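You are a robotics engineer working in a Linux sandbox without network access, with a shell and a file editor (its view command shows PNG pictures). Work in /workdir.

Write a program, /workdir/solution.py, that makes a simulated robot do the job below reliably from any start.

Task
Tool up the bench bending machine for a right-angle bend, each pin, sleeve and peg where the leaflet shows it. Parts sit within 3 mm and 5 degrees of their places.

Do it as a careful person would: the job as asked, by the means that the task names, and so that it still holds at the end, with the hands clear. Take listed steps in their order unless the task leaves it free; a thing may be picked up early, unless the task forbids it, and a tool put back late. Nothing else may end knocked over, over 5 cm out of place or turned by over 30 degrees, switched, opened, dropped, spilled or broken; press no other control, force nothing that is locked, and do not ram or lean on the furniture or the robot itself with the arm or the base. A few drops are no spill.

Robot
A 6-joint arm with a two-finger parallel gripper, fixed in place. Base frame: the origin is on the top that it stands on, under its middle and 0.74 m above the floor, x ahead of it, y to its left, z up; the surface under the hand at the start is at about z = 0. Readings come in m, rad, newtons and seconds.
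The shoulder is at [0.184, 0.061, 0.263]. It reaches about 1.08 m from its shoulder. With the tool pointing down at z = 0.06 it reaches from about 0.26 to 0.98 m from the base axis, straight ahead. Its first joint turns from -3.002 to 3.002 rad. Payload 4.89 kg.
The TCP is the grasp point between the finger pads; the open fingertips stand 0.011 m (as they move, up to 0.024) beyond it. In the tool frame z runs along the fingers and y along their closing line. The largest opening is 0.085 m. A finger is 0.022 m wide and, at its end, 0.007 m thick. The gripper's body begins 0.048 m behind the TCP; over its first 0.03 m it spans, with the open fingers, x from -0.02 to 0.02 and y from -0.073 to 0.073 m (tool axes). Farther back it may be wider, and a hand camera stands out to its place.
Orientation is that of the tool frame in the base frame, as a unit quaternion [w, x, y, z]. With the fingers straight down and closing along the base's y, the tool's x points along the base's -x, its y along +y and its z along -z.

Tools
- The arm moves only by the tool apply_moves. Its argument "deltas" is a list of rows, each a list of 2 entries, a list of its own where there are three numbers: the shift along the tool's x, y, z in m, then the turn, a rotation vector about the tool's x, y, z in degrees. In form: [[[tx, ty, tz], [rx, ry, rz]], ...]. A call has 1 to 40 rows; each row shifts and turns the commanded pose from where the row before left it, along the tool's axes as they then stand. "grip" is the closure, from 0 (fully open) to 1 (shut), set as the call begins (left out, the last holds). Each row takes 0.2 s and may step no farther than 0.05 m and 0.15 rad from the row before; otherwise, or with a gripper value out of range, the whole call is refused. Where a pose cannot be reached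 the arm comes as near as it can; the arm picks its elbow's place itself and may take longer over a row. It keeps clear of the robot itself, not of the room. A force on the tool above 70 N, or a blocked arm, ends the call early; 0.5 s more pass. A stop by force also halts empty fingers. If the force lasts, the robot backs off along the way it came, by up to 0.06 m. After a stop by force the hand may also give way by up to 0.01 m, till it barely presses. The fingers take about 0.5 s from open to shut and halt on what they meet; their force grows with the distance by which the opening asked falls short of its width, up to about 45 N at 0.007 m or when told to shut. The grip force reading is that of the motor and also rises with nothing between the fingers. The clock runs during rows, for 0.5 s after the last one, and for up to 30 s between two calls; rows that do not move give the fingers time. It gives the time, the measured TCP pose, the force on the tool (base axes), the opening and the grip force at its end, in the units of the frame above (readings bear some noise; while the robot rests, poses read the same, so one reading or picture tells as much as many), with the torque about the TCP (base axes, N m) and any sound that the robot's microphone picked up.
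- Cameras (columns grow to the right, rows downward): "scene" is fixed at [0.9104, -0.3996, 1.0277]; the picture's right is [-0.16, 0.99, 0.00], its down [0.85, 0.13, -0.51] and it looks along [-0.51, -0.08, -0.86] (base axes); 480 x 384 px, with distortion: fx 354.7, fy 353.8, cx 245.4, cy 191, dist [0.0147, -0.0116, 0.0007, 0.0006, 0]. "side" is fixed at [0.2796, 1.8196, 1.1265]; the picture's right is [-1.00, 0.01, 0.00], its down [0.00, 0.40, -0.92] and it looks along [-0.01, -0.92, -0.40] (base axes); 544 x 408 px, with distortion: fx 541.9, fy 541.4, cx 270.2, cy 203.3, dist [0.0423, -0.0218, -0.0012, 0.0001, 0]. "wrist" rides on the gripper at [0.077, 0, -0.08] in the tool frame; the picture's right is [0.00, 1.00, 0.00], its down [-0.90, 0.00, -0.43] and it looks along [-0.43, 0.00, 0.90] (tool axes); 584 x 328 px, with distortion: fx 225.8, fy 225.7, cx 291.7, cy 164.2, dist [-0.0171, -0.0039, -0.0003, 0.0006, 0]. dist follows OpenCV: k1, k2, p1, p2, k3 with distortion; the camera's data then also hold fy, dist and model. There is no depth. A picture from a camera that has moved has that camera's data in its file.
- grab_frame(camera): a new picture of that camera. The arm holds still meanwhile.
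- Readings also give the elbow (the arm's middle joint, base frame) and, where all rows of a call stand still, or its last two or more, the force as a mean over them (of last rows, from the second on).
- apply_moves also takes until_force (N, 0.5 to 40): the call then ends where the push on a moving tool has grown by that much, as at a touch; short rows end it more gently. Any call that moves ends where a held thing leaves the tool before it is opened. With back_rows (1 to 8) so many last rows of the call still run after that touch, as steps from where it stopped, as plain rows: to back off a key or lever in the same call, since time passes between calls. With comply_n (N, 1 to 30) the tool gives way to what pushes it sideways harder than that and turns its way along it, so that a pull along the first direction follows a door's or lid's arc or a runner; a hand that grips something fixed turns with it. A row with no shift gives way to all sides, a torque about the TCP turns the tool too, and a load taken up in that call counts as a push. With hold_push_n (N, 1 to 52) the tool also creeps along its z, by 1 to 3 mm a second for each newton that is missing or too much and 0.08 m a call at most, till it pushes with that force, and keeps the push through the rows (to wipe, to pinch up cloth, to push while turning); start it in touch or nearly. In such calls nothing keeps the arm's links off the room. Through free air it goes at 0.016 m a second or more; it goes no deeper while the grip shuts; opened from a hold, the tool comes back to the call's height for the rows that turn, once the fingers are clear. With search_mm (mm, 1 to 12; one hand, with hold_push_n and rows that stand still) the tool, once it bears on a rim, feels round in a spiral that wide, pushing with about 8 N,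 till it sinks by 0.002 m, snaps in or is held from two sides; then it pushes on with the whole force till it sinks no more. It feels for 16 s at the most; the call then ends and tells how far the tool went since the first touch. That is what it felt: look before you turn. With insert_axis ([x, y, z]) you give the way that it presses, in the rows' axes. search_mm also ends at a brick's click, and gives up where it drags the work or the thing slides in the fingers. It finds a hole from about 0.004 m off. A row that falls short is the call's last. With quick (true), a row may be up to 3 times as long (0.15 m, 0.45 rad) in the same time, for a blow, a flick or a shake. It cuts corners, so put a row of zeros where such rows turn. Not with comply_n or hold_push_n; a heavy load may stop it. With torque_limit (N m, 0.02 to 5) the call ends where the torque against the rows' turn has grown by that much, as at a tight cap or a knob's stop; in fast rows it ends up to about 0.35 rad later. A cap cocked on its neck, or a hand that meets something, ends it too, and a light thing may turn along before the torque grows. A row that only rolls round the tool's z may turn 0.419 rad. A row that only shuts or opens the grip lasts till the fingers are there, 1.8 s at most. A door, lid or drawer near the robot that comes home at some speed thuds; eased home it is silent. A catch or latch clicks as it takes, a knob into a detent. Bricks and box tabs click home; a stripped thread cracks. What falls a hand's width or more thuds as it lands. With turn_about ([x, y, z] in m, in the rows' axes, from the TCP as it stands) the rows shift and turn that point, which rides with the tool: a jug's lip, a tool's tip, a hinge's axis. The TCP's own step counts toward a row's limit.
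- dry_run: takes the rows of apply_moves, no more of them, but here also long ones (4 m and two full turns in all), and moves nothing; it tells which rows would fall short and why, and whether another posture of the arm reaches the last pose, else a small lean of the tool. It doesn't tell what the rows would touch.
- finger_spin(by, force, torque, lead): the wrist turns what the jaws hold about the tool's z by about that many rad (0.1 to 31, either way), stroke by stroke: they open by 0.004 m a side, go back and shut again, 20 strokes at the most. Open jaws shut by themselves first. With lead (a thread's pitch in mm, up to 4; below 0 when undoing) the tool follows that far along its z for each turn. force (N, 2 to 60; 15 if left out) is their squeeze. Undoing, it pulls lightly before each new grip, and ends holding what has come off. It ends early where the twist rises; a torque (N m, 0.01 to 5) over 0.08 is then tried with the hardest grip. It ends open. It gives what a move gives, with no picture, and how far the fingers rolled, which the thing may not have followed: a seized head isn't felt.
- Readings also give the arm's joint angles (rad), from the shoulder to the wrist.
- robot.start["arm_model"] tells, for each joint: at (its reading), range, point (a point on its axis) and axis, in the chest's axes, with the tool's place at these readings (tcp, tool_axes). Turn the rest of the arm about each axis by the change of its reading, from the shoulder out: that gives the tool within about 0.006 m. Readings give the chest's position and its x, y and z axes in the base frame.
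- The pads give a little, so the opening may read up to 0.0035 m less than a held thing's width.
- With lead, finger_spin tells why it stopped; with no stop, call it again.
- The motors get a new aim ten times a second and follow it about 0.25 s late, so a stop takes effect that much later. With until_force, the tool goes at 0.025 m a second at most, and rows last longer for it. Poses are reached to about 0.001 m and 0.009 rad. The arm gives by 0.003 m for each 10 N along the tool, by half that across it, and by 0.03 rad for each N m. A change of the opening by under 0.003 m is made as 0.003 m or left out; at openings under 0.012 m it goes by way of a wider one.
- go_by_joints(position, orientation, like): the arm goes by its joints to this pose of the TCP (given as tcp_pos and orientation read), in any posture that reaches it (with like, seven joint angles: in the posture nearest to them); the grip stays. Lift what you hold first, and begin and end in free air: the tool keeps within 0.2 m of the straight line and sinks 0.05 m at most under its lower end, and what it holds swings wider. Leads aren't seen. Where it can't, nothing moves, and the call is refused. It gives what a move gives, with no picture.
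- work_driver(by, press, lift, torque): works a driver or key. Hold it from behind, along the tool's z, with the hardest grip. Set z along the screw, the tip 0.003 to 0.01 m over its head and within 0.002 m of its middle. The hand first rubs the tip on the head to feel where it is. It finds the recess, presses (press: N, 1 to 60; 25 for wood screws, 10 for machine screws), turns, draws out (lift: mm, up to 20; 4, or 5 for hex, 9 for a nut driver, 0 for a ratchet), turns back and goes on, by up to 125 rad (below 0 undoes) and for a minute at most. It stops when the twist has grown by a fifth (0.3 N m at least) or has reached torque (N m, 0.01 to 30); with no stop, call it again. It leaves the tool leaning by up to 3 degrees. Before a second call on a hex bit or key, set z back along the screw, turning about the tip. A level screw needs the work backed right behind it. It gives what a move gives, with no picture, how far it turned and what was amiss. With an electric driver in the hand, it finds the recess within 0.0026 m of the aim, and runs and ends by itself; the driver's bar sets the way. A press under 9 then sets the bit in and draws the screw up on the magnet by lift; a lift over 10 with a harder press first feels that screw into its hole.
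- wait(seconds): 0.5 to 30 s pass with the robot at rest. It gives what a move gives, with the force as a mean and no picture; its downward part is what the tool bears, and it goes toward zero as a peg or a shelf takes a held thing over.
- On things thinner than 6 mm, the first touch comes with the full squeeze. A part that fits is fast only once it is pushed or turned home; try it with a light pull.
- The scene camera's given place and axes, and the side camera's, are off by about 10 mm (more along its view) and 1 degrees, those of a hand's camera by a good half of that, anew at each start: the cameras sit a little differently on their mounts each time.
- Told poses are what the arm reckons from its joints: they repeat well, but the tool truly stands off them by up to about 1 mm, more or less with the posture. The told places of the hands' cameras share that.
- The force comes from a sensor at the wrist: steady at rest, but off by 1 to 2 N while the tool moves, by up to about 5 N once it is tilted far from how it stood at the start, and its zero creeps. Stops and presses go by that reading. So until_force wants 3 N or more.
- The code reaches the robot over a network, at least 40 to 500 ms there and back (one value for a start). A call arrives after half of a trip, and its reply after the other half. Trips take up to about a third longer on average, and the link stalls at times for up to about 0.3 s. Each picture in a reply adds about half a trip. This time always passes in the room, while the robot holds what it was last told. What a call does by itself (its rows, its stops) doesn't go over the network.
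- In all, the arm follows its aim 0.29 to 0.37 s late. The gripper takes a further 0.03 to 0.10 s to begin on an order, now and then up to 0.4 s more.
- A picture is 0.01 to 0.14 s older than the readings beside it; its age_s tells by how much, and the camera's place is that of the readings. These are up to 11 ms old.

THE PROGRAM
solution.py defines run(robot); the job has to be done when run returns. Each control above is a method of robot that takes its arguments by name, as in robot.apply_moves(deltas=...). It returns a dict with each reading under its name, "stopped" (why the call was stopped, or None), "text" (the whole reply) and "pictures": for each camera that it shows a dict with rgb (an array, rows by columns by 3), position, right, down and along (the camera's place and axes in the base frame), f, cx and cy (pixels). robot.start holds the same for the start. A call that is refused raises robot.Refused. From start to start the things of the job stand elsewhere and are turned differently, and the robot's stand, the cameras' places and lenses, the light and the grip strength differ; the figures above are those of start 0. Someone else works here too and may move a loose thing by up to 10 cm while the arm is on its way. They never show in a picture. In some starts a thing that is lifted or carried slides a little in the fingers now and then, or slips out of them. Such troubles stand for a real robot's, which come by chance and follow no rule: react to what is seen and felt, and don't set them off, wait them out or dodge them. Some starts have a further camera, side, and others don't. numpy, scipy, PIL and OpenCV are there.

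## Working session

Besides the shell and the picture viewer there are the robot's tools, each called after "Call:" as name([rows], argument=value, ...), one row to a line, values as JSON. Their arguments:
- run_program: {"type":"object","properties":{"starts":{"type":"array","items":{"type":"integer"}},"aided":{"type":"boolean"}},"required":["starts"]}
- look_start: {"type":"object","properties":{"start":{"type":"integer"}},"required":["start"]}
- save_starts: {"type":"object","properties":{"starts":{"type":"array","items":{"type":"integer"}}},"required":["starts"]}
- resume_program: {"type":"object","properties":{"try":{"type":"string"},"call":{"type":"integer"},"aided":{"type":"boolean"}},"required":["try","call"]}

Start 0 reads:
time_s: 0.0
tcp_pos: [0.4228, -0.4296, 0.3505]
orientation: [0.0, 0.0, 1.0, 0.001]
contact_force: [0.0, 0.0, 0.0]
wrist_torque: [0.0, 0.0, 0.0]
opening: 0.085
grasp_force: 0.0
joint angles: [-1.11, 0.154, 0.0, 1.649, 1.801, 1.571, -1.11]
elbow: [0.0949, -0.055, 0.683]
chest position: [-0.0003, 0.0001, 0.2629]
chest axes: [[1.0, 0.0, 0.0], [0.0, 1.0, 0.0], [0.0, 0.0, 1.0]]
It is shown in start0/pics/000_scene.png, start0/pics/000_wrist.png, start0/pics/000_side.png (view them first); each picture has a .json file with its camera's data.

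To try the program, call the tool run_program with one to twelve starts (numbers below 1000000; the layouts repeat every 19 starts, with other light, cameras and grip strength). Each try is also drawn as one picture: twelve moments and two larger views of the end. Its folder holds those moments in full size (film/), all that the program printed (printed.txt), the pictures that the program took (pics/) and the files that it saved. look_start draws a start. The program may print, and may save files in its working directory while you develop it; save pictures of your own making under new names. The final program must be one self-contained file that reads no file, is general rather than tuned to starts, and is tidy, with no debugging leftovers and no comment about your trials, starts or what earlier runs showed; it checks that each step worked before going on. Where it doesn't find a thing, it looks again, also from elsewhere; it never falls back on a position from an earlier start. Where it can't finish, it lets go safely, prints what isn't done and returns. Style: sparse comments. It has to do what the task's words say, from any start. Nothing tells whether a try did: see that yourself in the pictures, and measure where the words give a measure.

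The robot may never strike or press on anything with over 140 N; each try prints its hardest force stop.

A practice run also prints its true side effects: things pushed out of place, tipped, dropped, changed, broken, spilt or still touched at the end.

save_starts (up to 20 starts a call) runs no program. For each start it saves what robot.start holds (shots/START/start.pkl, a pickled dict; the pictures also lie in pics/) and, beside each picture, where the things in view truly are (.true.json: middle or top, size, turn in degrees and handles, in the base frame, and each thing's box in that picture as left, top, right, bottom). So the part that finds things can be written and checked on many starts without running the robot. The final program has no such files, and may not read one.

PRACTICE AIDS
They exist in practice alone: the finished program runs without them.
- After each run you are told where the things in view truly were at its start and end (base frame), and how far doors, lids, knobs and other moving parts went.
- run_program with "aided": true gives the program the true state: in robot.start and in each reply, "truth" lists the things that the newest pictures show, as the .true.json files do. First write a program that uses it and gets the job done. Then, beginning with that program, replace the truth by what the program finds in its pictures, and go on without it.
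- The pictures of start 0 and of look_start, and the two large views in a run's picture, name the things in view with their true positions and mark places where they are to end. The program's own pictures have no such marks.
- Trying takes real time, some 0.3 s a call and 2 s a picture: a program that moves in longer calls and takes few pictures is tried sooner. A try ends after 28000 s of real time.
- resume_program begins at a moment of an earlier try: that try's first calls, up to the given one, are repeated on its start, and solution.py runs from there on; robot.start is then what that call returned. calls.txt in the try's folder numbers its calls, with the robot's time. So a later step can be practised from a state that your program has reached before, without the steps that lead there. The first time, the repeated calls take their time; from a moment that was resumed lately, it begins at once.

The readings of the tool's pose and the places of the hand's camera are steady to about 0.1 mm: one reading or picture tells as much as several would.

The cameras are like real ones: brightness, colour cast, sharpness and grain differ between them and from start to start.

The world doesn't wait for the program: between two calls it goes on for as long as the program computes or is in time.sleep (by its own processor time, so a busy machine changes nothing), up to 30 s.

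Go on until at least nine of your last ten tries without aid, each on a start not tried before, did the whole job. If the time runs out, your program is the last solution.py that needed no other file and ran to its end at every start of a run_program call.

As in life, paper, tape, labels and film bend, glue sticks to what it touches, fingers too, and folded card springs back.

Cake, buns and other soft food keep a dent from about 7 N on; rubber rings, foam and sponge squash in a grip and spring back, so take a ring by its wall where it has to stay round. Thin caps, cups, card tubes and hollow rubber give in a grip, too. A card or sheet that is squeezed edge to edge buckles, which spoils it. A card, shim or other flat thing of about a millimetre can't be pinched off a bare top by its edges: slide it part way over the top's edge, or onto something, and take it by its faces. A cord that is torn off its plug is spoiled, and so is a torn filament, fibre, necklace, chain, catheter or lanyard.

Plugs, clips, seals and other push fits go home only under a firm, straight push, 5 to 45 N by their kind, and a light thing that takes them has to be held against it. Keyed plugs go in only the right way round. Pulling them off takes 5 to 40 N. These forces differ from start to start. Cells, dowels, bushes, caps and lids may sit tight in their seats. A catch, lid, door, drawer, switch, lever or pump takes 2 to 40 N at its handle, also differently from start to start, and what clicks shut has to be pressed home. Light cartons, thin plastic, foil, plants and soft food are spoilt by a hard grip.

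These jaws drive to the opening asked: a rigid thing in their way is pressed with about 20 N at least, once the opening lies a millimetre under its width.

```bash
cd /workdir; ls -laR . | head -50; cat start0/pics/*.json
```

```text
.:
total 16
drwxr-xr-x  4 agent agent 4096 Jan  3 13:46 .
drwxr-xr-x 22 root  root  4096 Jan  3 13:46 ..
drwxr-xr-x  2 agent agent 4096 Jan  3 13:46 pics
drwxr-xr-x  3 agent agent 4096 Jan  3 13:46 start0

./pics:
total 8
drwxr-xr-x 2 agent agent 4096 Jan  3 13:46 .
drwxr-xr-x 4 agent agent 4096 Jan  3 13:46 ..

./start0:
total 12
drwxr-xr-x 3 agent agent 4096 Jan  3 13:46 .
drwxr-xr-x 4 agent agent 4096 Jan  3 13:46 ..
drwxr-xr-x 2 agent agent 4096 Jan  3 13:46 pics

./start0/pics:
total 868
drwxr-xr-x 2 agent agent   4096 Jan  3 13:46 .
drwxr-xr-x 3 agent agent   4096 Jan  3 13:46 ..
-rw-r--r-- 1 agent agent    276 Jan  1  1970 000_scene.json
-rw-r--r-- 1 agent agent 278586 Jan  1  1970 000_scene.png
-rw-r--r-- 1 agent agent    273 Jan  1  1970 000_side.json
-rw-r--r-- 1 agent agent 328403 Jan  1  1970 000_side.png
-rw-r--r-- 1 agent agent    273 Jan  1  1970 000_wrist.json
-rw-r--r-- 1 agent agent 250180 Jan  1  1970 000_wrist.png
{"position": [0.9104, -0.3996, 1.0277], "right": [-0.156, 0.9878, 0.0], "down": [0.8474, 0.1338, -0.5139], "along": [-0.5076, -0.0802, -0.8579], "f": 354.7, "cx": 245.4, "cy": 191.0, "fy": 353.8, "dist": [0.0147, -0.0116, 0.0007, 0.0006, 0], "model": "radial", "age_s": 0.115}{"position": [0.2796, 1.8196, 1.1265], "right": [-1.0, 0.0085, 0.0], "down": [0.0034, 0.4004, -0.9163], "along": [-0.0077, -0.9163, -0.4004], "f": 541.9, "cx": 270.2, "cy": 203.3, "fy": 541.4, "dist": [0.0423, -0.0218, -0.0012, 0.0001, 0], "model": "radial", "age_s": 0.09}{"position": [0.3465, -0.4293, 0.4301], "right": [-0.0003, 1.0, 0.0011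], "down": [0.9028, -0.0003, 0.43], "along": [0.43, 0.0011, -0.9028], "f": 225.8, "cx": 291.7, "cy": 164.2, "fy": 225.7, "dist": [-0.0171, -0.0039, -0.0003, 0.0006, 0], "model": "radial", "age_s": 0.089}
```

View /workdir/start0/pics/000_scene.png

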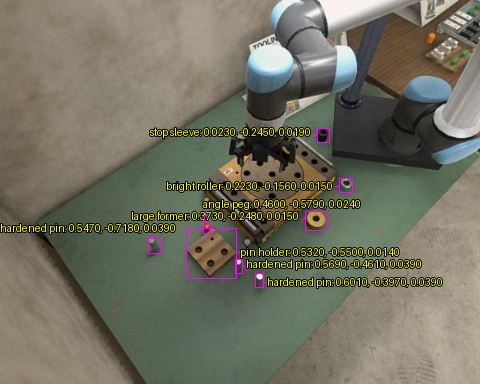

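View /workdir/start0/pics/000_wrist.png

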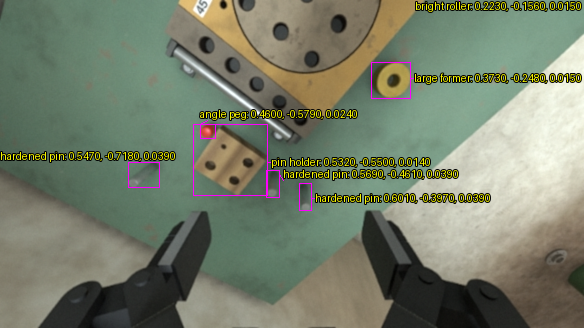

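View /workdir/start0/pics/000_side.png

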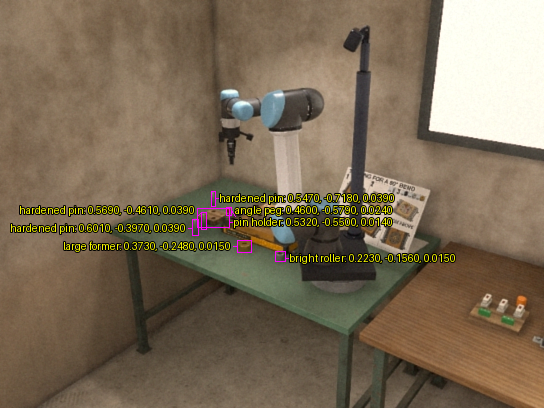

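Call:
save_starts(starts=[0,1,2,3,4,5,6,7,8,9,10,11,12,13,14,15,16,17,18])

```text
shots/0: start.pkl, pics/000_scene.true.json, pics/000_wrist.true.json, pics/000_side.true.json
shots/1: start.pkl, pics/000_scene.true.json, pics/000_wrist.true.json, pics/000_side.true.json
shots/2: start.pkl, pics/000_scene.true.json, pics/000_wrist.true.json, pics/000_side.true.json
shots/3: start.pkl, pics/000_scene.true.json, pics/000_wrist.true.json, pics/000_side.true.json
shots/4: start.pkl, pics/000_scene.true.json, pics/000_wrist.true.json, pics/000_side.true.json
shots/5: start.pkl, pics/000_scene.true.json, pics/000_wrist.true.json, pics/000_side.true.json
shots/6: start.pkl, pics/000_scene.true.json, pics/000_wrist.true.json, pics/000_side.true.json
shots/7: start.pkl, pics/000_scene.true.json, pics/000_wrist.true.json, pics/000_side.true.json
shots/8: start.pkl, pics/000_scene.true.json, pics/000_wrist.true.json, pics/000_side.true.json
shots/9: start.pkl, pics/000_scene.true.json, pics/000_wrist.true.json, pics/000_side.true.json
shots/10: start.pkl, pics/000_scene.true.json, pics/000_wrist.true.json, pics/000_side.true.json
shots/11: start.pkl, pics/000_scene.true.json, pics/000_wrist.true.json, pics/000_side.true.json
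shots/12: start.pkl, pics/000_scene.true.json, pics/000_wrist.true.json, pics/000_side.true.json
shots/13: start.pkl, pics/000_scene.true.json, pics/000_wrist.true.json, pics/000_side.true.json
shots/14: start.pkl, pics/000_scene.true.json, pics/000_wrist.true.json, pics/000_side.true.json
shots/15: start.pkl, pics/000_scene.true.json, pics/000_wrist.true.json, pics/000_side.true.json
shots/16: start.pkl, pics/000_scene.true.json, pics/000_wrist.true.json, pics/000_side.true.json
shots/17: start.pkl, pics/000_scene.true.json, pics/000_wrist.true.json, pics/000_side.true.json
shots/18: start.pkl, pics/000_scene.true.json, pics/000_wrist.true.json, pics/000_side.true.json
```

Call:
look_start(start=1)

```text
time_s: 0.0
tcp_pos: [-0.1476, -0.7615, 0.3657]
orientation: [0.0, 0.0, 1.0, 0.0]
contact_force: [0.0, 0.0, 0.0]
wrist_torque: [0.0, 0.0, 0.0]
opening: 0.0852
grasp_force: 0.0
joint angles: [-2.007, 0.742, 0.0, 0.749, 1.491, 1.571, -2.007]
elbow: [-0.0549, -0.2631, 0.5761]
chest position: [-0.0001, 0.0002, 0.263]
chest axes: [[1.0, -0.0004, 0.0], [0.0004, 1.0, 0.0], [0.0, 0.0, 1.0]]
pictures: runs/002_start1/pics/000_scene.png, runs/002_start1/pics/000_wrist.png, runs/002_start1/pics/000_side.png
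```

```bash
cd /workdir; ls shots/0 shots/0/pics shots/1/pics; cat shots/0/pics/000_scene.true.json; echo; python3 -c "
import pickle
d=pickle.load(open('shots/0/start.pkl','rb'))
for k,v in d.items():
    if k!='pictures': print(k,v)
print({k:list(v.keys()) for k,v in d['pictures'].items()})
"; nproc; python3 -V; pip list 2>/dev/null
```

```text
shots/0:
pics
start.pkl

shots/0/pics:
000_scene.json
000_scene.png
000_scene.true.json
000_side.json
000_side.png
000_side.true.json
000_wrist.json
000_wrist.png
000_wrist.true.json

shots/1/pics:
000_scene.json
000_scene.png
000_scene.true.json
000_side.json
000_side.png
000_side.true.json
000_wrist.json
000_wrist.png
000_wrist.true.json
{"time_s": 0.0, "things": [{"name": "hardened pin", "centre": [0.601, -0.397, 0.039], "size": [0.02, 0.02, 0.078], "yaw": -174.0, "tilt": 0, "foot_top_z": [0.0, 0.078], "box": [255, 273, 263, 287]}, {"name": "large former", "centre": [0.373, -0.248, 0.015], "size": [0.058, 0.058, 0.03], "yaw": 109.0, "tilt": 0, "foot_top_z": [0.0, 0.03], "box": [305, 211, 326, 230]}, {"name": "hardened pin", "centre": [0.569, -0.461, 0.039], "size": [0.02, 0.02, 0.078], "yaw": -77.0, "tilt": 0, "foot_top_z": [0.0, 0.078], "box": [235, 259, 242, 273]}, {"name": "bright roller", "centre": [0.223, -0.156, 0.015], "size": [0.038, 0.038, 0.03], "yaw": -180.0, "tilt": 0, "foot_top_z": [0.0, 0.03], "box": [339, 178, 352, 192]}, {"name": "hardened pin", "centre": [0.547, -0.718, 0.039], "size": [0.02, 0.02, 0.078], "yaw": -24.0, "tilt": 0, "foot_top_z": [0.0, 0.078], "box": [148, 238, 160, 253]}, {"name": "stop sleeve", "centre": [0.023, -0.245, 0.019], "size": [0.038, 0.038, 0.038], "yaw": -180.0, "tilt": 0, "foot_top_z": [0.0, 0.038], "box": [317, 128, 329, 142]}, {"name": "angle peg", "centre": [0.46, -0.579, 0.024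], "size": [0.022, 0.022, 0.048], "yaw": 99.0, "tilt": 0, "foot_top_z": [0.0, 0.049], "box": [203, 222, 210, 233]}, {"name": "pin holder", "centre": [0.532, -0.55, 0.014], "size": [0.104, 0.108, 0.028], "yaw": 142.0, "tilt": 0, "foot_top_z": [0.0, 0.028], "box": [186, 228, 236, 278]}]}
stopped None
text time_s: 0.0
tcp_pos: [0.4228, -0.4296, 0.3505]
orientation: [0.0, 0.0, 1.0, 0.001]
contact_force: [0.0, 0.0, 0.0]
wrist_torque: [0.0, 0.0, 0.0]
opening: 0.085
grasp_force: 0.0
joint angles: [-1.11, 0.154, 0.0, 1.649, 1.801, 1.571, -1.11]
elbow: [0.0949, -0.055, 0.683]
chest position: [-0.0003, 0.0001, 0.2629]
chest axes: [[1.0, 0.0, 0.0], [0.0, 1.0, 0.0], [0.0, 0.0, 1.0]]
time_s 0.0
tcp_pos [0.4228, -0.4296, 0.3505]
orientation [0.0, 0.0, 1.0, 0.001]
contact_force [0.0, 0.0, 0.0]
wrist_torque [0.0, 0.0, 0.0]
opening 0.085
grasp_force 0.0
joint angles [-1.11, 0.154, 0.0, 1.649, 1.801, 1.571, -1.11]
elbow [0.0949, -0.055, 0.683]
chest position [-0.0003, 0.0001, 0.2629]
chest axes [[1.0, 0.0, 0.0], [0.0, 1.0, 0.0], [0.0, 0.0, 1.0]]
arm_model {'at': [-1.1102, 0.15307, 0.0, 1.64986, 1.8017, 1.57045, -1.11073], 'range': [[-2.96706, 2.96706], [-1.65806, 1.95477], [0.0, 0.0], [0.03491, 2.86234], [-1.15192, 4.76475], [-2.96706, 2.96706], [-3.05433, 3.05433]], 'point': [[0.06, 0.0, 0.0], [0.1836, 0.0613, 0.0], [0.1836, 0.0613, 0.0], [0.0951, -0.0549, 0.4201], [0.2646, -0.3967, 0.3299], [0.3784, -0.3402, 0.3299], [0.4228, -0.4297, 0.2298]], 'axis': [[0.0, 0.0, 1.0], [0.8958, 0.4444, 0.0], [0.0, 0.0, 0.0], [0.8958, 0.4444, 0.0], [-0.8958, -0.4444, 0.0], [-0.4444, 0.8958, 0.0012], [-0.0002, 0.0012, -1.0]], 'slides': [False, False, False, False, False, False, False], 'tcp': [0.4228, -0.4295, 0.0877], 'tool_axes': [[-1.0, -0.0005, 0.0002], [-0.0005, 1.0, 0.0012], [-0.0002, 0.0012, -1.0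]]}
{'scene': ['position', 'right', 'down', 'along', 'f', 'cx', 'cy', 'fy', 'dist', 'model', 'age_s', 'rgb'], 'wrist': ['position', 'right', 'down', 'along', 'f', 'cx', 'cy', 'fy', 'dist', 'model', 'age_s', 'rgb'], 'side': ['position', 'right', 'down', 'along', 'f', 'cx', 'cy', 'fy', 'dist', 'model', 'age_s', 'rgb']}
2
Python 3.13.15
```

View /workdir/runs/002_start1/pics/000_scene.png

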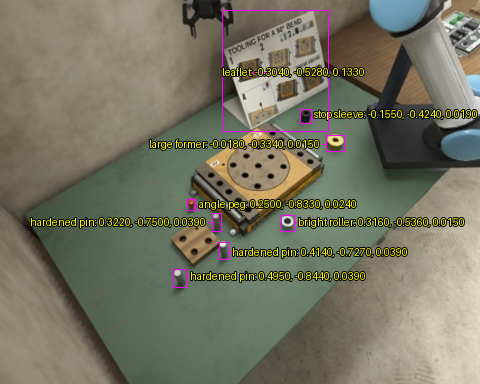

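View /workdir/runs/002_start1/pics/000_wrist.png

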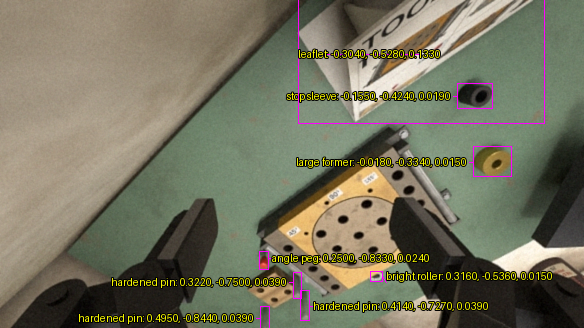

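```bash
cd /workdir; mkdir -p dev tmp; cat > dev/mont.py <<'E'
import sys,cv2,numpy as np
def mont(ims,cols,scale=1):
    ims=[cv2.resize(i,None,fx=scale,fy=scale,interpolation=cv2.INTER_CUBIC) for i in ims]
    h=max(i.shape[0] for i in ims);w=max(i.shape[1] for i in ims)
    rows=(len(ims)+cols-1)//cols
    M=np.zeros((rows*h,cols*w,3),np.uint8)
    for k,i in enumerate(ims):
        M[k//cols*h:k//cols*h+i.shape[0],k%cols*w:k%cols*w+i.shape[1]]=i
    return M
if __name__=='__main__':
    out,cols,scale=sys.argv[1],int(sys.argv[2]),float(sys.argv[3])
    ims=[]
    for f in sys.argv[4:]:
        i=cv2.imread(f); cv2.putText(i,f.replace('pics/','').replace('runs/',''),(3,12),0,0.4,(0,255,255),1); ims.append(i)
    cv2.imwrite(out,mont(ims,cols,scale))
E
python3 dev/mont.py tmp/a.png 4 1 $(for i in $(seq 0 11); do echo shots/$i/pics/000_scene.png; done)
python3 dev/mont.py tmp/b.png 4 1 $(for i in $(seq 12 18); do echo shots/$i/pics/000_scene.png; done)
python3 - <<'E'
import json,pickle,numpy as np
for s in range(19):
    d=pickle.load(open(f'shots/{s}/start.pkl','rb'))
    T={}
    for c in d['pictures']:
        for t in json.load(open(f'shots/{s}/pics/000_{c}.true.json'))['things']:
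            T[(t['name'],tuple(t['centre']))]=t
    print(s,d['tcp_pos'],d['orientation'],list(d['pictures']),d['pictures']['scene']['position'])
    for k in sorted(T): print('    ',k,T[k]['size'],T[k]['yaw'],T[k]['tilt'],T[k]['foot_top_z']) if s<5 else None
E
```

```text
0 [0.4228, -0.4296, 0.3505] [0.0, 0.0, 1.0, 0.001] ['scene', 'wrist', 'side'] [ 0.9104 -0.3996  1.0277]
     ('angle peg', (0.46, -0.579, 0.024)) [0.022, 0.022, 0.048] 99.0 0 [0.0, 0.049]
     ('bright roller', (0.223, -0.156, 0.015)) [0.038, 0.038, 0.03] -180.0 0 [0.0, 0.03]
     ('hardened pin', (0.547, -0.718, 0.039)) [0.02, 0.02, 0.078] -24.0 0 [0.0, 0.078]
     ('hardened pin', (0.569, -0.461, 0.039)) [0.02, 0.02, 0.078] -77.0 0 [0.0, 0.078]
     ('hardened pin', (0.601, -0.397, 0.039)) [0.02, 0.02, 0.078] -174.0 0 [0.0, 0.078]
     ('large former', (0.373, -0.248, 0.015)) [0.058, 0.058, 0.03] 109.0 0 [0.0, 0.03]
     ('pin holder', (0.532, -0.55, 0.014)) [0.104, 0.108, 0.028] 142.0 0 [0.0, 0.028]
     ('stop sleeve', (0.023, -0.245, 0.019)) [0.038, 0.038, 0.038] -180.0 0 [0.0, 0.038]
1 [-0.1476, -0.7615, 0.3657] [0.0, 0.0, 1.0, 0.0] ['scene', 'wrist', 'side'] [ 0.8216 -0.667   0.9364]
     ('angle peg', (0.25, -0.833, 0.024)) [0.022, 0.022, 0.048] 131.0 0 [0.0, 0.049]
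     ('bright roller', (0.316, -0.536, 0.015)) [0.038, 0.038, 0.03] 34.0 0 [0.0, 0.03]
     ('hardened pin', (0.322, -0.75, 0.039)) [0.02, 0.02, 0.078] 150.0 0 [0.0, 0.078]
     ('hardened pin', (0.414, -0.727, 0.039)) [0.02, 0.02, 0.078] 96.0 0 [0.0, 0.078]
     ('hardened pin', (0.495, -0.844, 0.039)) [0.02, 0.02, 0.078] -157.0 0 [0.0, 0.078]
     ('large former', (-0.018, -0.334, 0.015)) [0.058, 0.058, 0.03] -59.0 0 [0.0, 0.03]
     ('leaflet', (-0.304, -0.528, 0.133)) [0.42, 0.193, 0.265] 127.0 0 [0.0, 0.265]
     ('stop sleeve', (-0.155, -0.424, 0.019)) [0.038, 0.038, 0.038] 118.0 0 [0.0, 0.038]
2 [0.5805, -0.1536, 0.322] [0.0, 0.0, 1.0, 0.0] ['scene', 'wrist', 'side'] [-0.4689 -0.1809  0.8606]
     ('angle peg', (0.49, -0.684, 0.03)) [0.022, 0.022, 0.048] 147.0 0 [0.006, 0.055]
     ('bright roller', (0.406, -0.279, 0.015)) [0.038, 0.038, 0.03] -57.0 0 [0.0, 0.03]
     ('hardened pin', (0.533, -0.712, 0.043)) [0.02, 0.02, 0.078] 147.0 0 [0.004, 0.082]
     ('hardened pin', (0.576, -0.491, 0.039)) [0.02, 0.02, 0.078] 1.0 0 [0.0, 0.078]
     ('hardened pin', (0.737, -0.611, 0.039)) [0.02, 0.02, 0.078] 162.0 0 [0.0, 0.078]
     ('large former', (-0.031, -0.365, 0.015)) [0.058, 0.058, 0.03] 155.0 0 [0.0, 0.03]
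     ('stop sleeve', (0.109, -0.424, 0.019)) [0.038, 0.038, 0.038] -55.0 0 [0.0, 0.038]
3 [0.4951, -0.1283, 0.2946] [0.0, 0.0, 1.0, 0.0] ['scene', 'wrist', 'side'] [ 0.8596 -0.3634  1.0051]
     ('angle peg', (0.391, -0.724, 0.03)) [0.022, 0.022, 0.048] 134.0 0 [0.006, 0.055]
     ('bright roller', (-0.021, -0.369, 0.015)) [0.038, 0.038, 0.03] -135.0 0 [0.0, 0.03]
     ('hardened pin', (0.31, -0.726, 0.039)) [0.02, 0.02, 0.078] -103.0 0 [0.0, 0.078]
     ('hardened pin', (0.452, -0.516, 0.039)) [0.02, 0.02, 0.078] 7.0 0 [0.0, 0.078]
     ('hardened pin', (0.541, -0.649, 0.039)) [0.02, 0.02, 0.078] -84.0 0 [0.0, 0.078]
     ('large former', (0.284, -0.38, 0.015)) [0.058, 0.058, 0.03] 37.0 0 [0.0, 0.03]
     ('stop sleeve', (-0.078, -0.327, 0.019)) [0.038, 0.038, 0.038] -48.0 0 [0.0, 0.038]
4 [0.6211, 0.12, 0.3532] [0.001, 0.0, 1.0, 0.0] ['scene', 'wrist', 'side'] [-0.3091  0.2299  0.8692]
     ('angle peg', (0.306, -0.685, 0.024)) [0.022, 0.022, 0.048] -180.0 180 [0.0, 0.049]
     ('bright roller', (0.197, -0.271, 0.015)) [0.038, 0.038, 0.03] -96.0 0 [0.0, 0.03]
     ('hardened pin', (0.406, -0.697, 0.043)) [0.02, 0.02, 0.078] 131.0 0 [0.004, 0.082]
     ('hardened pin', (0.503, -0.682, 0.039)) [0.02, 0.02, 0.078] -118.0 0 [0.0, 0.078]
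     ('hardened pin', (0.522, -0.615, 0.039)) [0.02, 0.02, 0.078] 104.0 0 [0.0, 0.078]
     ('large former', (0.009, -0.285, 0.015)) [0.058, 0.058, 0.03] -67.0 0 [0.0, 0.03]
     ('stop sleeve', (0.001, -0.394, 0.019)) [0.038, 0.038, 0.038] -143.0 0 [0.0, 0.038]
5 [0.3414, -0.274, 0.2977] [0.0, 0.0, 1.0, 0.001] ['scene', 'wrist', 'side'] [ 1.0166 -0.4548  0.7825]
6 [0.3662, -0.4202, 0.3352] [0.0, -0.001, 1.0, 0.0] ['scene', 'wrist', 'side'] [-0.4608 -0.0593  0.8118]
7 [0.0392, -0.5588, 0.3699] [0.0, 0.0, 1.0, -0.001] ['scene', 'wrist', 'side'] [-0.0249  1.0544  1.0496]
8 [0.0881, -0.446, 0.3184] [0.0, 0.0, 1.0, 0.0] ['scene', 'wrist', 'side'] [ 0.9614 -0.3458  1.0032]
9 [0.5889, -0.1234, 0.36] [-0.001, 0.0, 1.0, 0.0] ['scene', 'wrist', 'side'] [ 1.08   -0.2559  0.8935]
10 [0.6003, 0.0583, 0.3154] [0.0, 0.0, 1.0, 0.0] ['scene', 'wrist', 'side'] [ 1.0034 -0.164   0.8604]
11 [0.2532, -0.5463, 0.3204] [0.0, 0.0, 1.0, 0.0] ['scene', 'wrist', 'side'] [ 0.9717 -0.4706  0.85  ]
12 [0.1679, 0.4221, 0.3252] [-0.001, 0.0, 1.0, -0.001] ['scene', 'wrist', 'side'] [ 0.1455 -0.4637  0.804 ]
13 [-0.0132, -0.56, 0.2942] [0.0, 0.0, 1.0, 0.0] ['scene', 'wrist', 'side'] [ 0.899  -0.5702  0.8886]
14 [0.0761, -0.5349, 0.373] [0.0, 0.0, 1.0, 0.0] ['scene', 'wrist', 'side'] [ 0.8621 -0.3538  0.9697]
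15 [0.0215, -0.5601, 0.2859] [0.0, 0.001, 1.0, 0.0] ['scene', 'wrist', 'side'] [ 1.0033 -0.3081  0.8942]
16 [0.0708, -0.6282, 0.2822] [0.0, 0.0, 1.0, 0.0] ['scene', 'wrist', 'side'] [ 0.9335 -0.1254  0.9121]
17 [0.1573, -0.4782, 0.3214] [0.002, 0.0, 1.0, 0.0] ['scene', 'wrist', 'side'] [-0.4203  0.4736  1.0072]
18 [0.1309, -0.484, 0.3587] [0.0, 0.0, 1.0, 0.0] ['scene', 'wrist', 'side'] [ 0.6071 -0.8466  0.9887]
```

View /workdir/tmp/a.png

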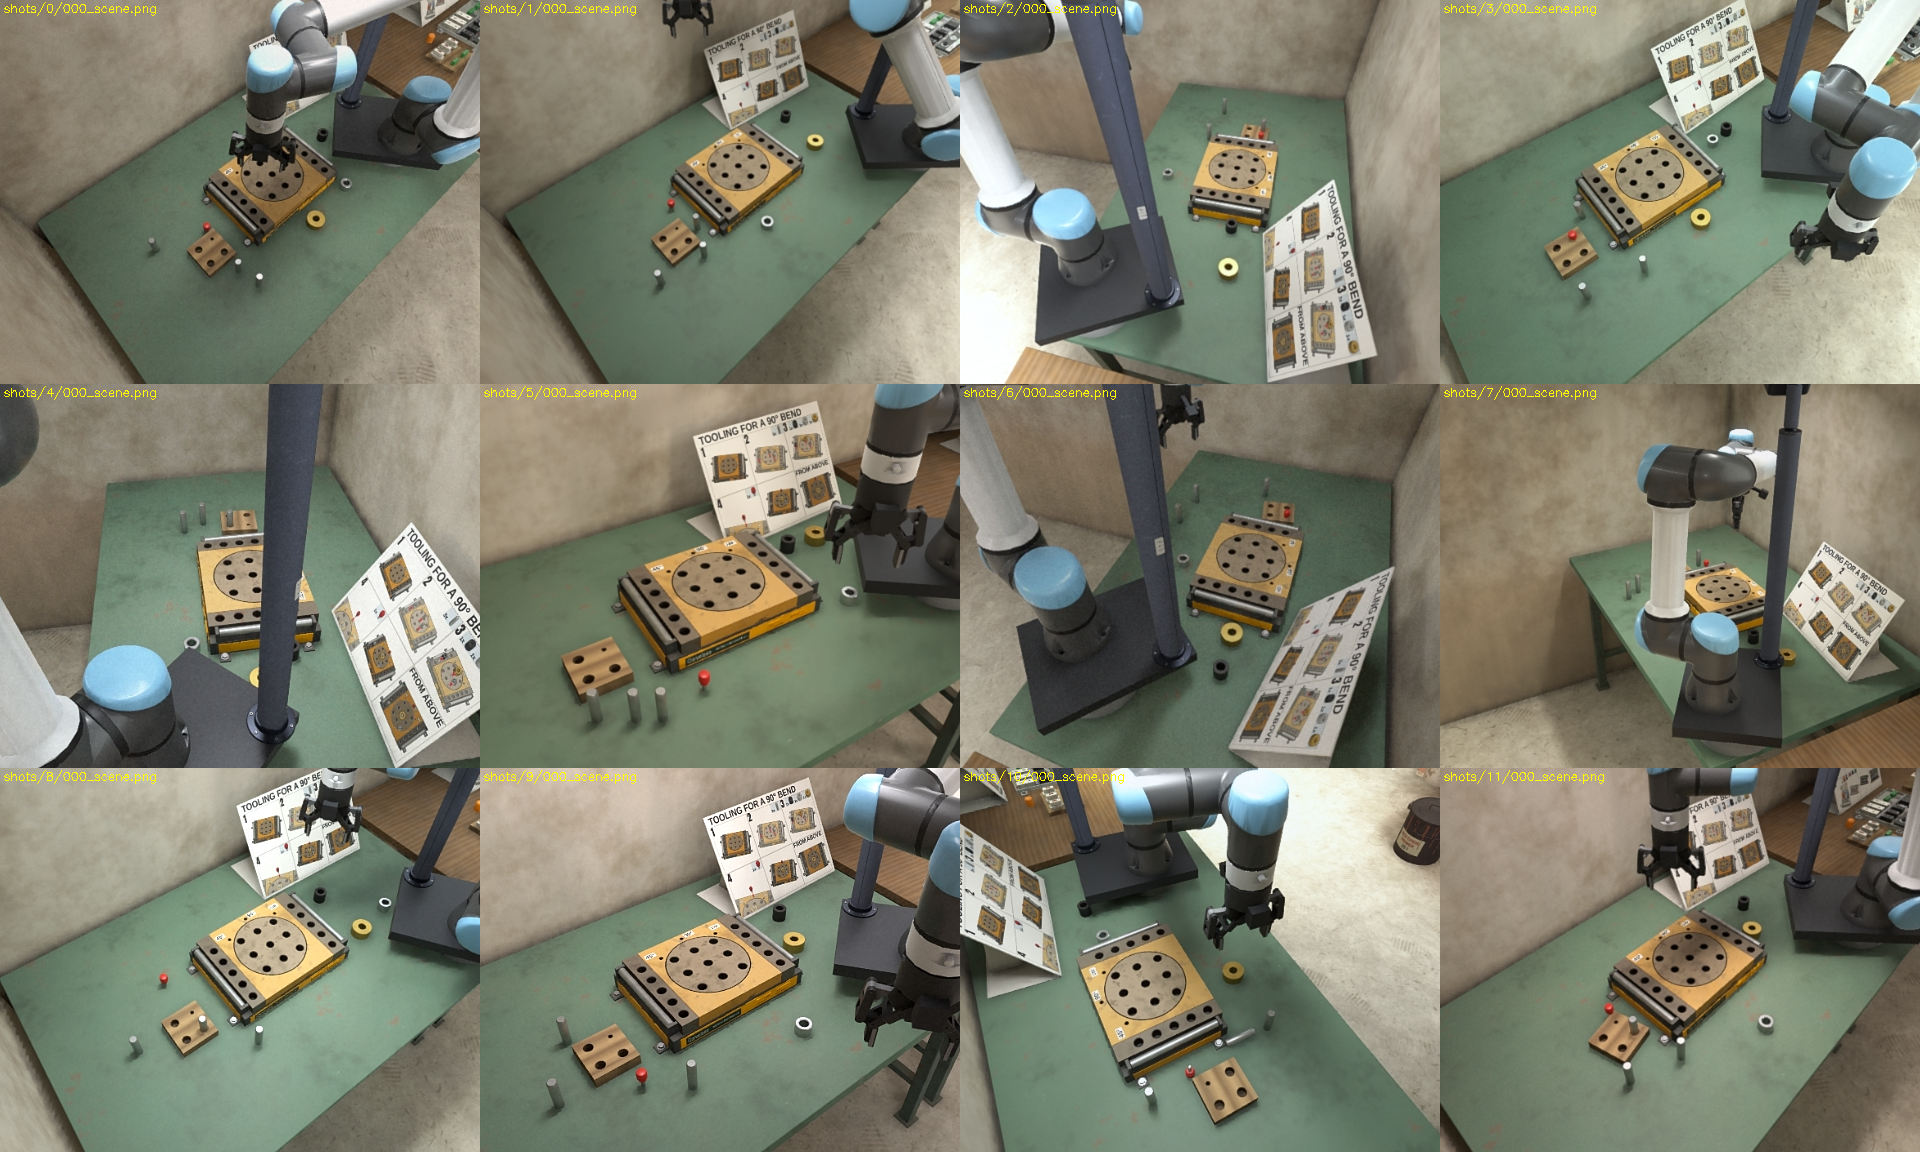

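View /workdir/tmp/b.png

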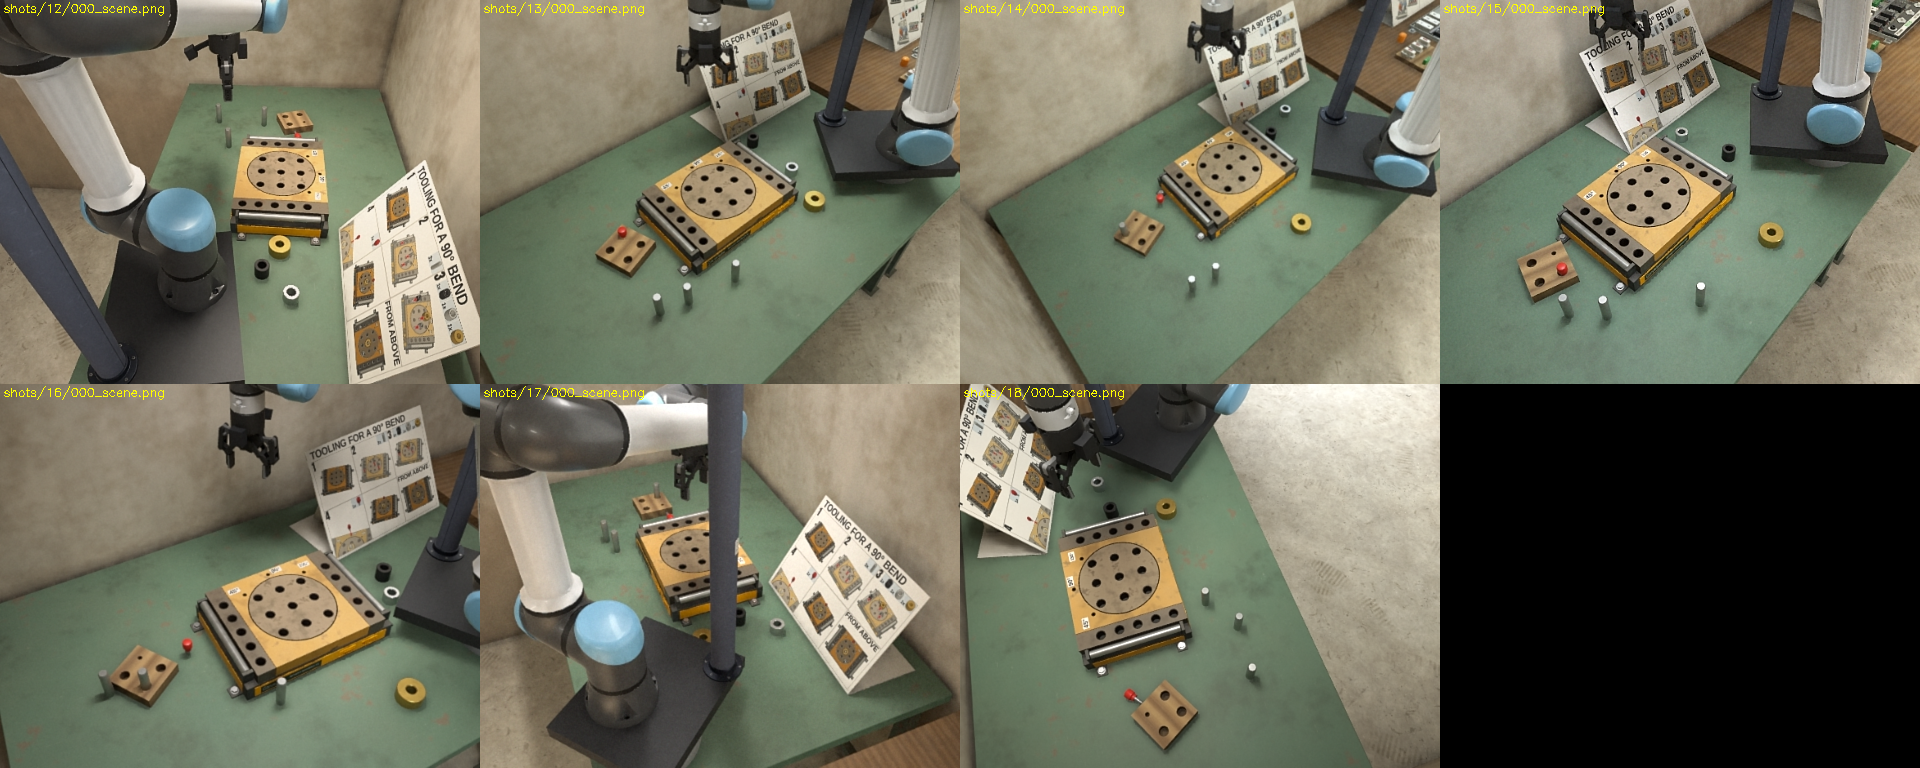

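```bash
cd /workdir; python3 - <<'E'
import json,pickle,numpy as np
for s in range(19):
    d=pickle.load(open(f'shots/{s}/start.pkl','rb'))
    T={}
    for c in d['pictures']:
        for t in json.load(open(f'shots/{s}/pics/000_{c}.true.json'))['things']:
            T[(t['name'],tuple(t['centre']))]=t
    print(s,d['tcp_pos'],d['joint angles'], 'f',[d['pictures'][c]['f'] for c in d['pictures']],d['pictures']['wrist']['rgb'].shape)
    for k in sorted(T): 
        t=T[k]
        ex={a:b for a,b in t.items() if a not in('name','centre','size','yaw','tilt','foot_top_z','box')}
        if s>=5 and (t['tilt']!=0 or t['foot_top_z'][0]>0 or ex or 'leaf' in k[0] or k[0] not in ('angle peg','bright roller','hardened pin','large former','stop sleeve','pin holder')): print('    ',k,T[k]['size'],T[k]['yaw'],T[k]['tilt'],T[k]['foot_top_z'],ex)
    print('    n',len(T), sorted(set(tuple(t['size']) for t in T.values())))
E
```

```text
0 [0.4228, -0.4296, 0.3505] [-1.11, 0.154, 0.0, 1.649, 1.801, 1.571, -1.11] f [354.7, 225.8, 541.9] (328, 584, 3)
    n 8 [(0.02, 0.02, 0.078), (0.022, 0.022, 0.048), (0.038, 0.038, 0.03), (0.038, 0.038, 0.038), (0.058, 0.058, 0.03), (0.104, 0.108, 0.028)]
1 [-0.1476, -0.7615, 0.3657] [-2.007, 0.742, 0.0, 0.749, 1.491, 1.571, -2.007] f [339.2, 225.8, 468.7] (328, 584, 3)
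    n 8 [(0.02, 0.02, 0.078), (0.022, 0.022, 0.048), (0.038, 0.038, 0.03), (0.038, 0.038, 0.038), (0.058, 0.058, 0.03), (0.42, 0.193, 0.265)]
2 [0.5805, -0.1536, 0.322] [-0.538, 0.124, 0.0, 1.759, 1.883, 1.571, -0.538] f [323.7, 225.8, 454.3] (328, 584, 3)
    n 7 [(0.02, 0.02, 0.078), (0.022, 0.022, 0.048), (0.038, 0.038, 0.03), (0.038, 0.038, 0.038), (0.058, 0.058, 0.03)]
3 [0.4951, -0.1283, 0.2946] [-0.586, -0.066, 0.0, 2.032, 1.965, 1.571, -0.588] f [388.9, 225.8, 541.9] (328, 584, 3)
    n 7 [(0.02, 0.02, 0.078), (0.022, 0.022, 0.048), (0.038, 0.038, 0.03), (0.038, 0.038, 0.038), (0.058, 0.058, 0.03)]
4 [0.6211, 0.12, 0.3532] [-0.024, 0.178, 0.0, 1.614, 1.794, 1.571, -0.026] f [468.1, 225.8, 475.9] (328, 584, 3)
    n 7 [(0.02, 0.02, 0.078), (0.022, 0.022, 0.048), (0.038, 0.038, 0.03), (0.038, 0.038, 0.038), (0.058, 0.058, 0.03)]
5 [0.3414, -0.274, 0.2977] [-1.121, -0.232, 0.0, 2.159, 1.925, 1.571, -1.121] f [518.2, 225.8, 366.4] (328, 584, 3)
    n 7 [(0.02, 0.02, 0.078), (0.022, 0.022, 0.048), (0.038, 0.038, 0.03), (0.038, 0.038, 0.038), (0.058, 0.058, 0.03)]
6 [0.3662, -0.4202, 0.3352] [-1.203, 0.061, 0.0, 1.794, 1.855, 1.571, -1.203] f [344.7, 225.8, 541.9] (328, 584, 3)
     ('angle peg', (0.238, -0.748, 0.03)) [0.022, 0.022, 0.048] 140.0 0 [0.006, 0.055] {}
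    n 7 [(0.02, 0.02, 0.078), (0.022, 0.022, 0.048), (0.038, 0.038, 0.03), (0.038, 0.038, 0.038), (0.058, 0.058, 0.03)]
7 [0.0392, -0.5588, 0.3699] [-1.85, 0.136, 0.0, 1.621, 1.758, 1.571, -1.85] f [518.2, 225.8, 422.5] (328, 584, 3)
    n 7 [(0.02, 0.02, 0.078), (0.022, 0.022, 0.048), (0.038, 0.038, 0.03), (0.038, 0.038, 0.038), (0.058, 0.058, 0.03)]
8 [0.0881, -0.446, 0.3184] [-1.813, -0.106, 0.0, 2.004, 1.897, 1.571, -1.812] f [426.4, 225.8, 473.8] (328, 584, 3)
     ('hardened pin', (0.562, -0.604, 0.043)) [0.02, 0.02, 0.078] 146.0 0 [0.004, 0.082] {}
     ('leaflet', (-0.156, -0.562, 0.133)) [0.42, 0.193, 0.265] 145.0 0 [0.0, 0.265] {}
    n 8 [(0.02, 0.02, 0.078), (0.022, 0.022, 0.048), (0.038, 0.038, 0.03), (0.038, 0.038, 0.038), (0.058, 0.058, 0.03), (0.42, 0.193, 0.265)]
9 [0.5889, -0.1234, 0.36] [-0.478, 0.103, 0.0, 1.682, 1.785, 1.571, -0.478] f [518.2, 225.8, 493.8] (328, 584, 3)
    n 7 [(0.02, 0.02, 0.078), (0.022, 0.022, 0.048), (0.038, 0.038, 0.03), (0.038, 0.038, 0.038), (0.058, 0.058, 0.03)]
10 [0.6003, 0.0583, 0.3154] [-0.141, 0.131, 0.0, 1.768, 1.901, 1.571, -0.141] f [371.6, 225.8, 541.9] (328, 584, 3)
     ('angle peg', (0.708, -0.093, 0.024)) [0.022, 0.022, 0.048] 82.0 180 [0.0, 0.049] {}
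     ('hardened pin', (0.668, 0.05, 0.01)) [0.02, 0.02, 0.078] 5.0 90 [-0.002, 0.021] {}
    n 8 [(0.02, 0.02, 0.078), (0.022, 0.022, 0.048), (0.038, 0.038, 0.03), (0.038, 0.038, 0.038), (0.058, 0.058, 0.03), (0.104, 0.108, 0.028)]
11 [0.2532, -0.5463, 0.3204] [-1.464, 0.211, 0.0, 1.66, 1.871, 1.571, -1.464] f [397.0, 225.8, 541.9] (328, 584, 3)
     ('angle peg', (0.404, -0.7, 0.03)) [0.022, 0.022, 0.048] 49.0 3 [0.005, 0.055] {}
     ('hardened pin', (0.457, -0.629, 0.043)) [0.02, 0.02, 0.078] 154.0 0 [0.004, 0.082] {}
    n 8 [(0.02, 0.02, 0.078), (0.022, 0.022, 0.048), (0.038, 0.038, 0.03), (0.038, 0.038, 0.038), (0.058, 0.058, 0.03), (0.104, 0.108, 0.028)]
12 [0.1679, 0.4221, 0.3252] [1.007, -0.141, 0.0, 2.012, 1.869, 1.571, 1.007] f [377.4, 225.8, 541.9] (328, 584, 3)
     ('angle peg', (0.418, 0.628, 0.011)) [0.022, 0.022, 0.048] -171.0 90 [-0.004, 0.027] {}
    n 7 [(0.02, 0.02, 0.078), (0.022, 0.022, 0.048), (0.038, 0.038, 0.03), (0.038, 0.038, 0.038), (0.058, 0.058, 0.03)]
13 [-0.0132, -0.56, 0.2942] [-1.941, 0.199, 0.0, 1.747, 1.944, 1.571, -1.941] f [404.4, 225.8, 493.8] (328, 584, 3)
     ('angle peg', (0.275, -0.788, 0.03)) [0.022, 0.022, 0.048] 147.0 0 [0.006, 0.055] {}
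     ('leaflet', (-0.299, -0.39, 0.133)) [0.42, 0.193, 0.265] 128.0 0 [0.0, 0.265] {}
    n 8 [(0.02, 0.02, 0.078), (0.022, 0.022, 0.048), (0.038, 0.038, 0.03), (0.038, 0.038, 0.038), (0.058, 0.058, 0.03), (0.42, 0.193, 0.265)]
14 [0.0761, -0.5349, 0.373] [-1.794, 0.077, 0.0, 1.679, 1.756, 1.571, -1.794] f [361.9, 225.8, 541.9] (328, 584, 3)
     ('hardened pin', (0.458, -0.712, 0.043)) [0.02, 0.02, 0.078] 165.0 0 [0.004, 0.082] {}
     ('leaflet', (-0.253, -0.454, 0.133)) [0.42, 0.193, 0.265] 145.0 0 [0.0, 0.265] {}
    n 8 [(0.02, 0.02, 0.078), (0.022, 0.022, 0.048), (0.038, 0.038, 0.03), (0.038, 0.038, 0.038), (0.058, 0.058, 0.03), (0.42, 0.193, 0.265)]
15 [0.0215, -0.5601, 0.2859] [-1.88, 0.199, 0.0, 1.77, 1.969, 1.571, -1.878] f [444.2, 225.8, 441.4] (328, 584, 3)
     ('angle peg', (0.524, -0.621, 0.028)) [0.022, 0.022, 0.048] 100.0 0 [0.004, 0.053] {}
     ('leaflet', (-0.108, -0.507, 0.133)) [0.42, 0.193, 0.265] 145.0 0 [0.0, 0.265] {}
    n 8 [(0.02, 0.02, 0.078), (0.022, 0.022, 0.048), (0.038, 0.038, 0.03), (0.038, 0.038, 0.038), (0.058, 0.058, 0.03), (0.42, 0.193, 0.265)]
16 [0.0708, -0.6282, 0.2822] [-1.768, 0.353, 0.0, 1.576, 1.929, 1.571, -1.768] f [506.3, 225.8, 541.9] (328, 584, 3)
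     ('hardened pin', (0.547, -0.606, 0.043)) [0.02, 0.02, 0.078] -179.0 0 [0.004, 0.082] {}
     ('leaflet', (-0.249, -0.416, 0.133)) [0.42, 0.193, 0.265] 155.0 0 [0.0, 0.265] {}
    n 8 [(0.02, 0.02, 0.078), (0.022, 0.022, 0.048), (0.038, 0.038, 0.03), (0.038, 0.038, 0.038), (0.058, 0.058, 0.03), (0.42, 0.193, 0.265)]
17 [0.1573, -0.4782, 0.3214] [-1.649, -0.005, 0.0, 1.901, 1.894, 1.567, -1.649] f [518.2, 225.8, 411.1] (328, 584, 3)
     ('angle peg', (0.4, -0.707, 0.011)) [0.022, 0.022, 0.048] -123.0 90 [-0.002, 0.024] {}
     ('hardened pin', (0.484, -0.766, 0.043)) [0.02, 0.02, 0.078] 142.0 0 [0.004, 0.082] {}
    n 7 [(0.02, 0.02, 0.078), (0.022, 0.022, 0.048), (0.038, 0.038, 0.03), (0.038, 0.038, 0.038), (0.058, 0.058, 0.03)]
18 [0.1309, -0.484, 0.3587] [-1.703, -0.028, 0.0, 1.824, 1.796, 1.571, -1.703] f [415.0, 225.8, 464.4] (328, 584, 3)
     ('angle peg', (0.367, -0.766, 0.011)) [0.022, 0.022, 0.048] -94.0 90 [-0.002, 0.024] {}
    n 7 [(0.02, 0.02, 0.078), (0.022, 0.022, 0.048), (0.038, 0.038, 0.03), (0.038, 0.038, 0.038), (0.058, 0.058, 0.03)]
```

```bash
cd /workdir; python3 dev/mont.py tmp/a.png 3 1 $(for i in $(seq 0 11); do echo shots/$i/pics/000_wrist.png; done)
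python3 dev/mont.py tmp/b.png 4 0.9 $(for i in $(seq 0 11); do echo shots/$i/pics/000_side.png; done)
```

```text
(no output)
```

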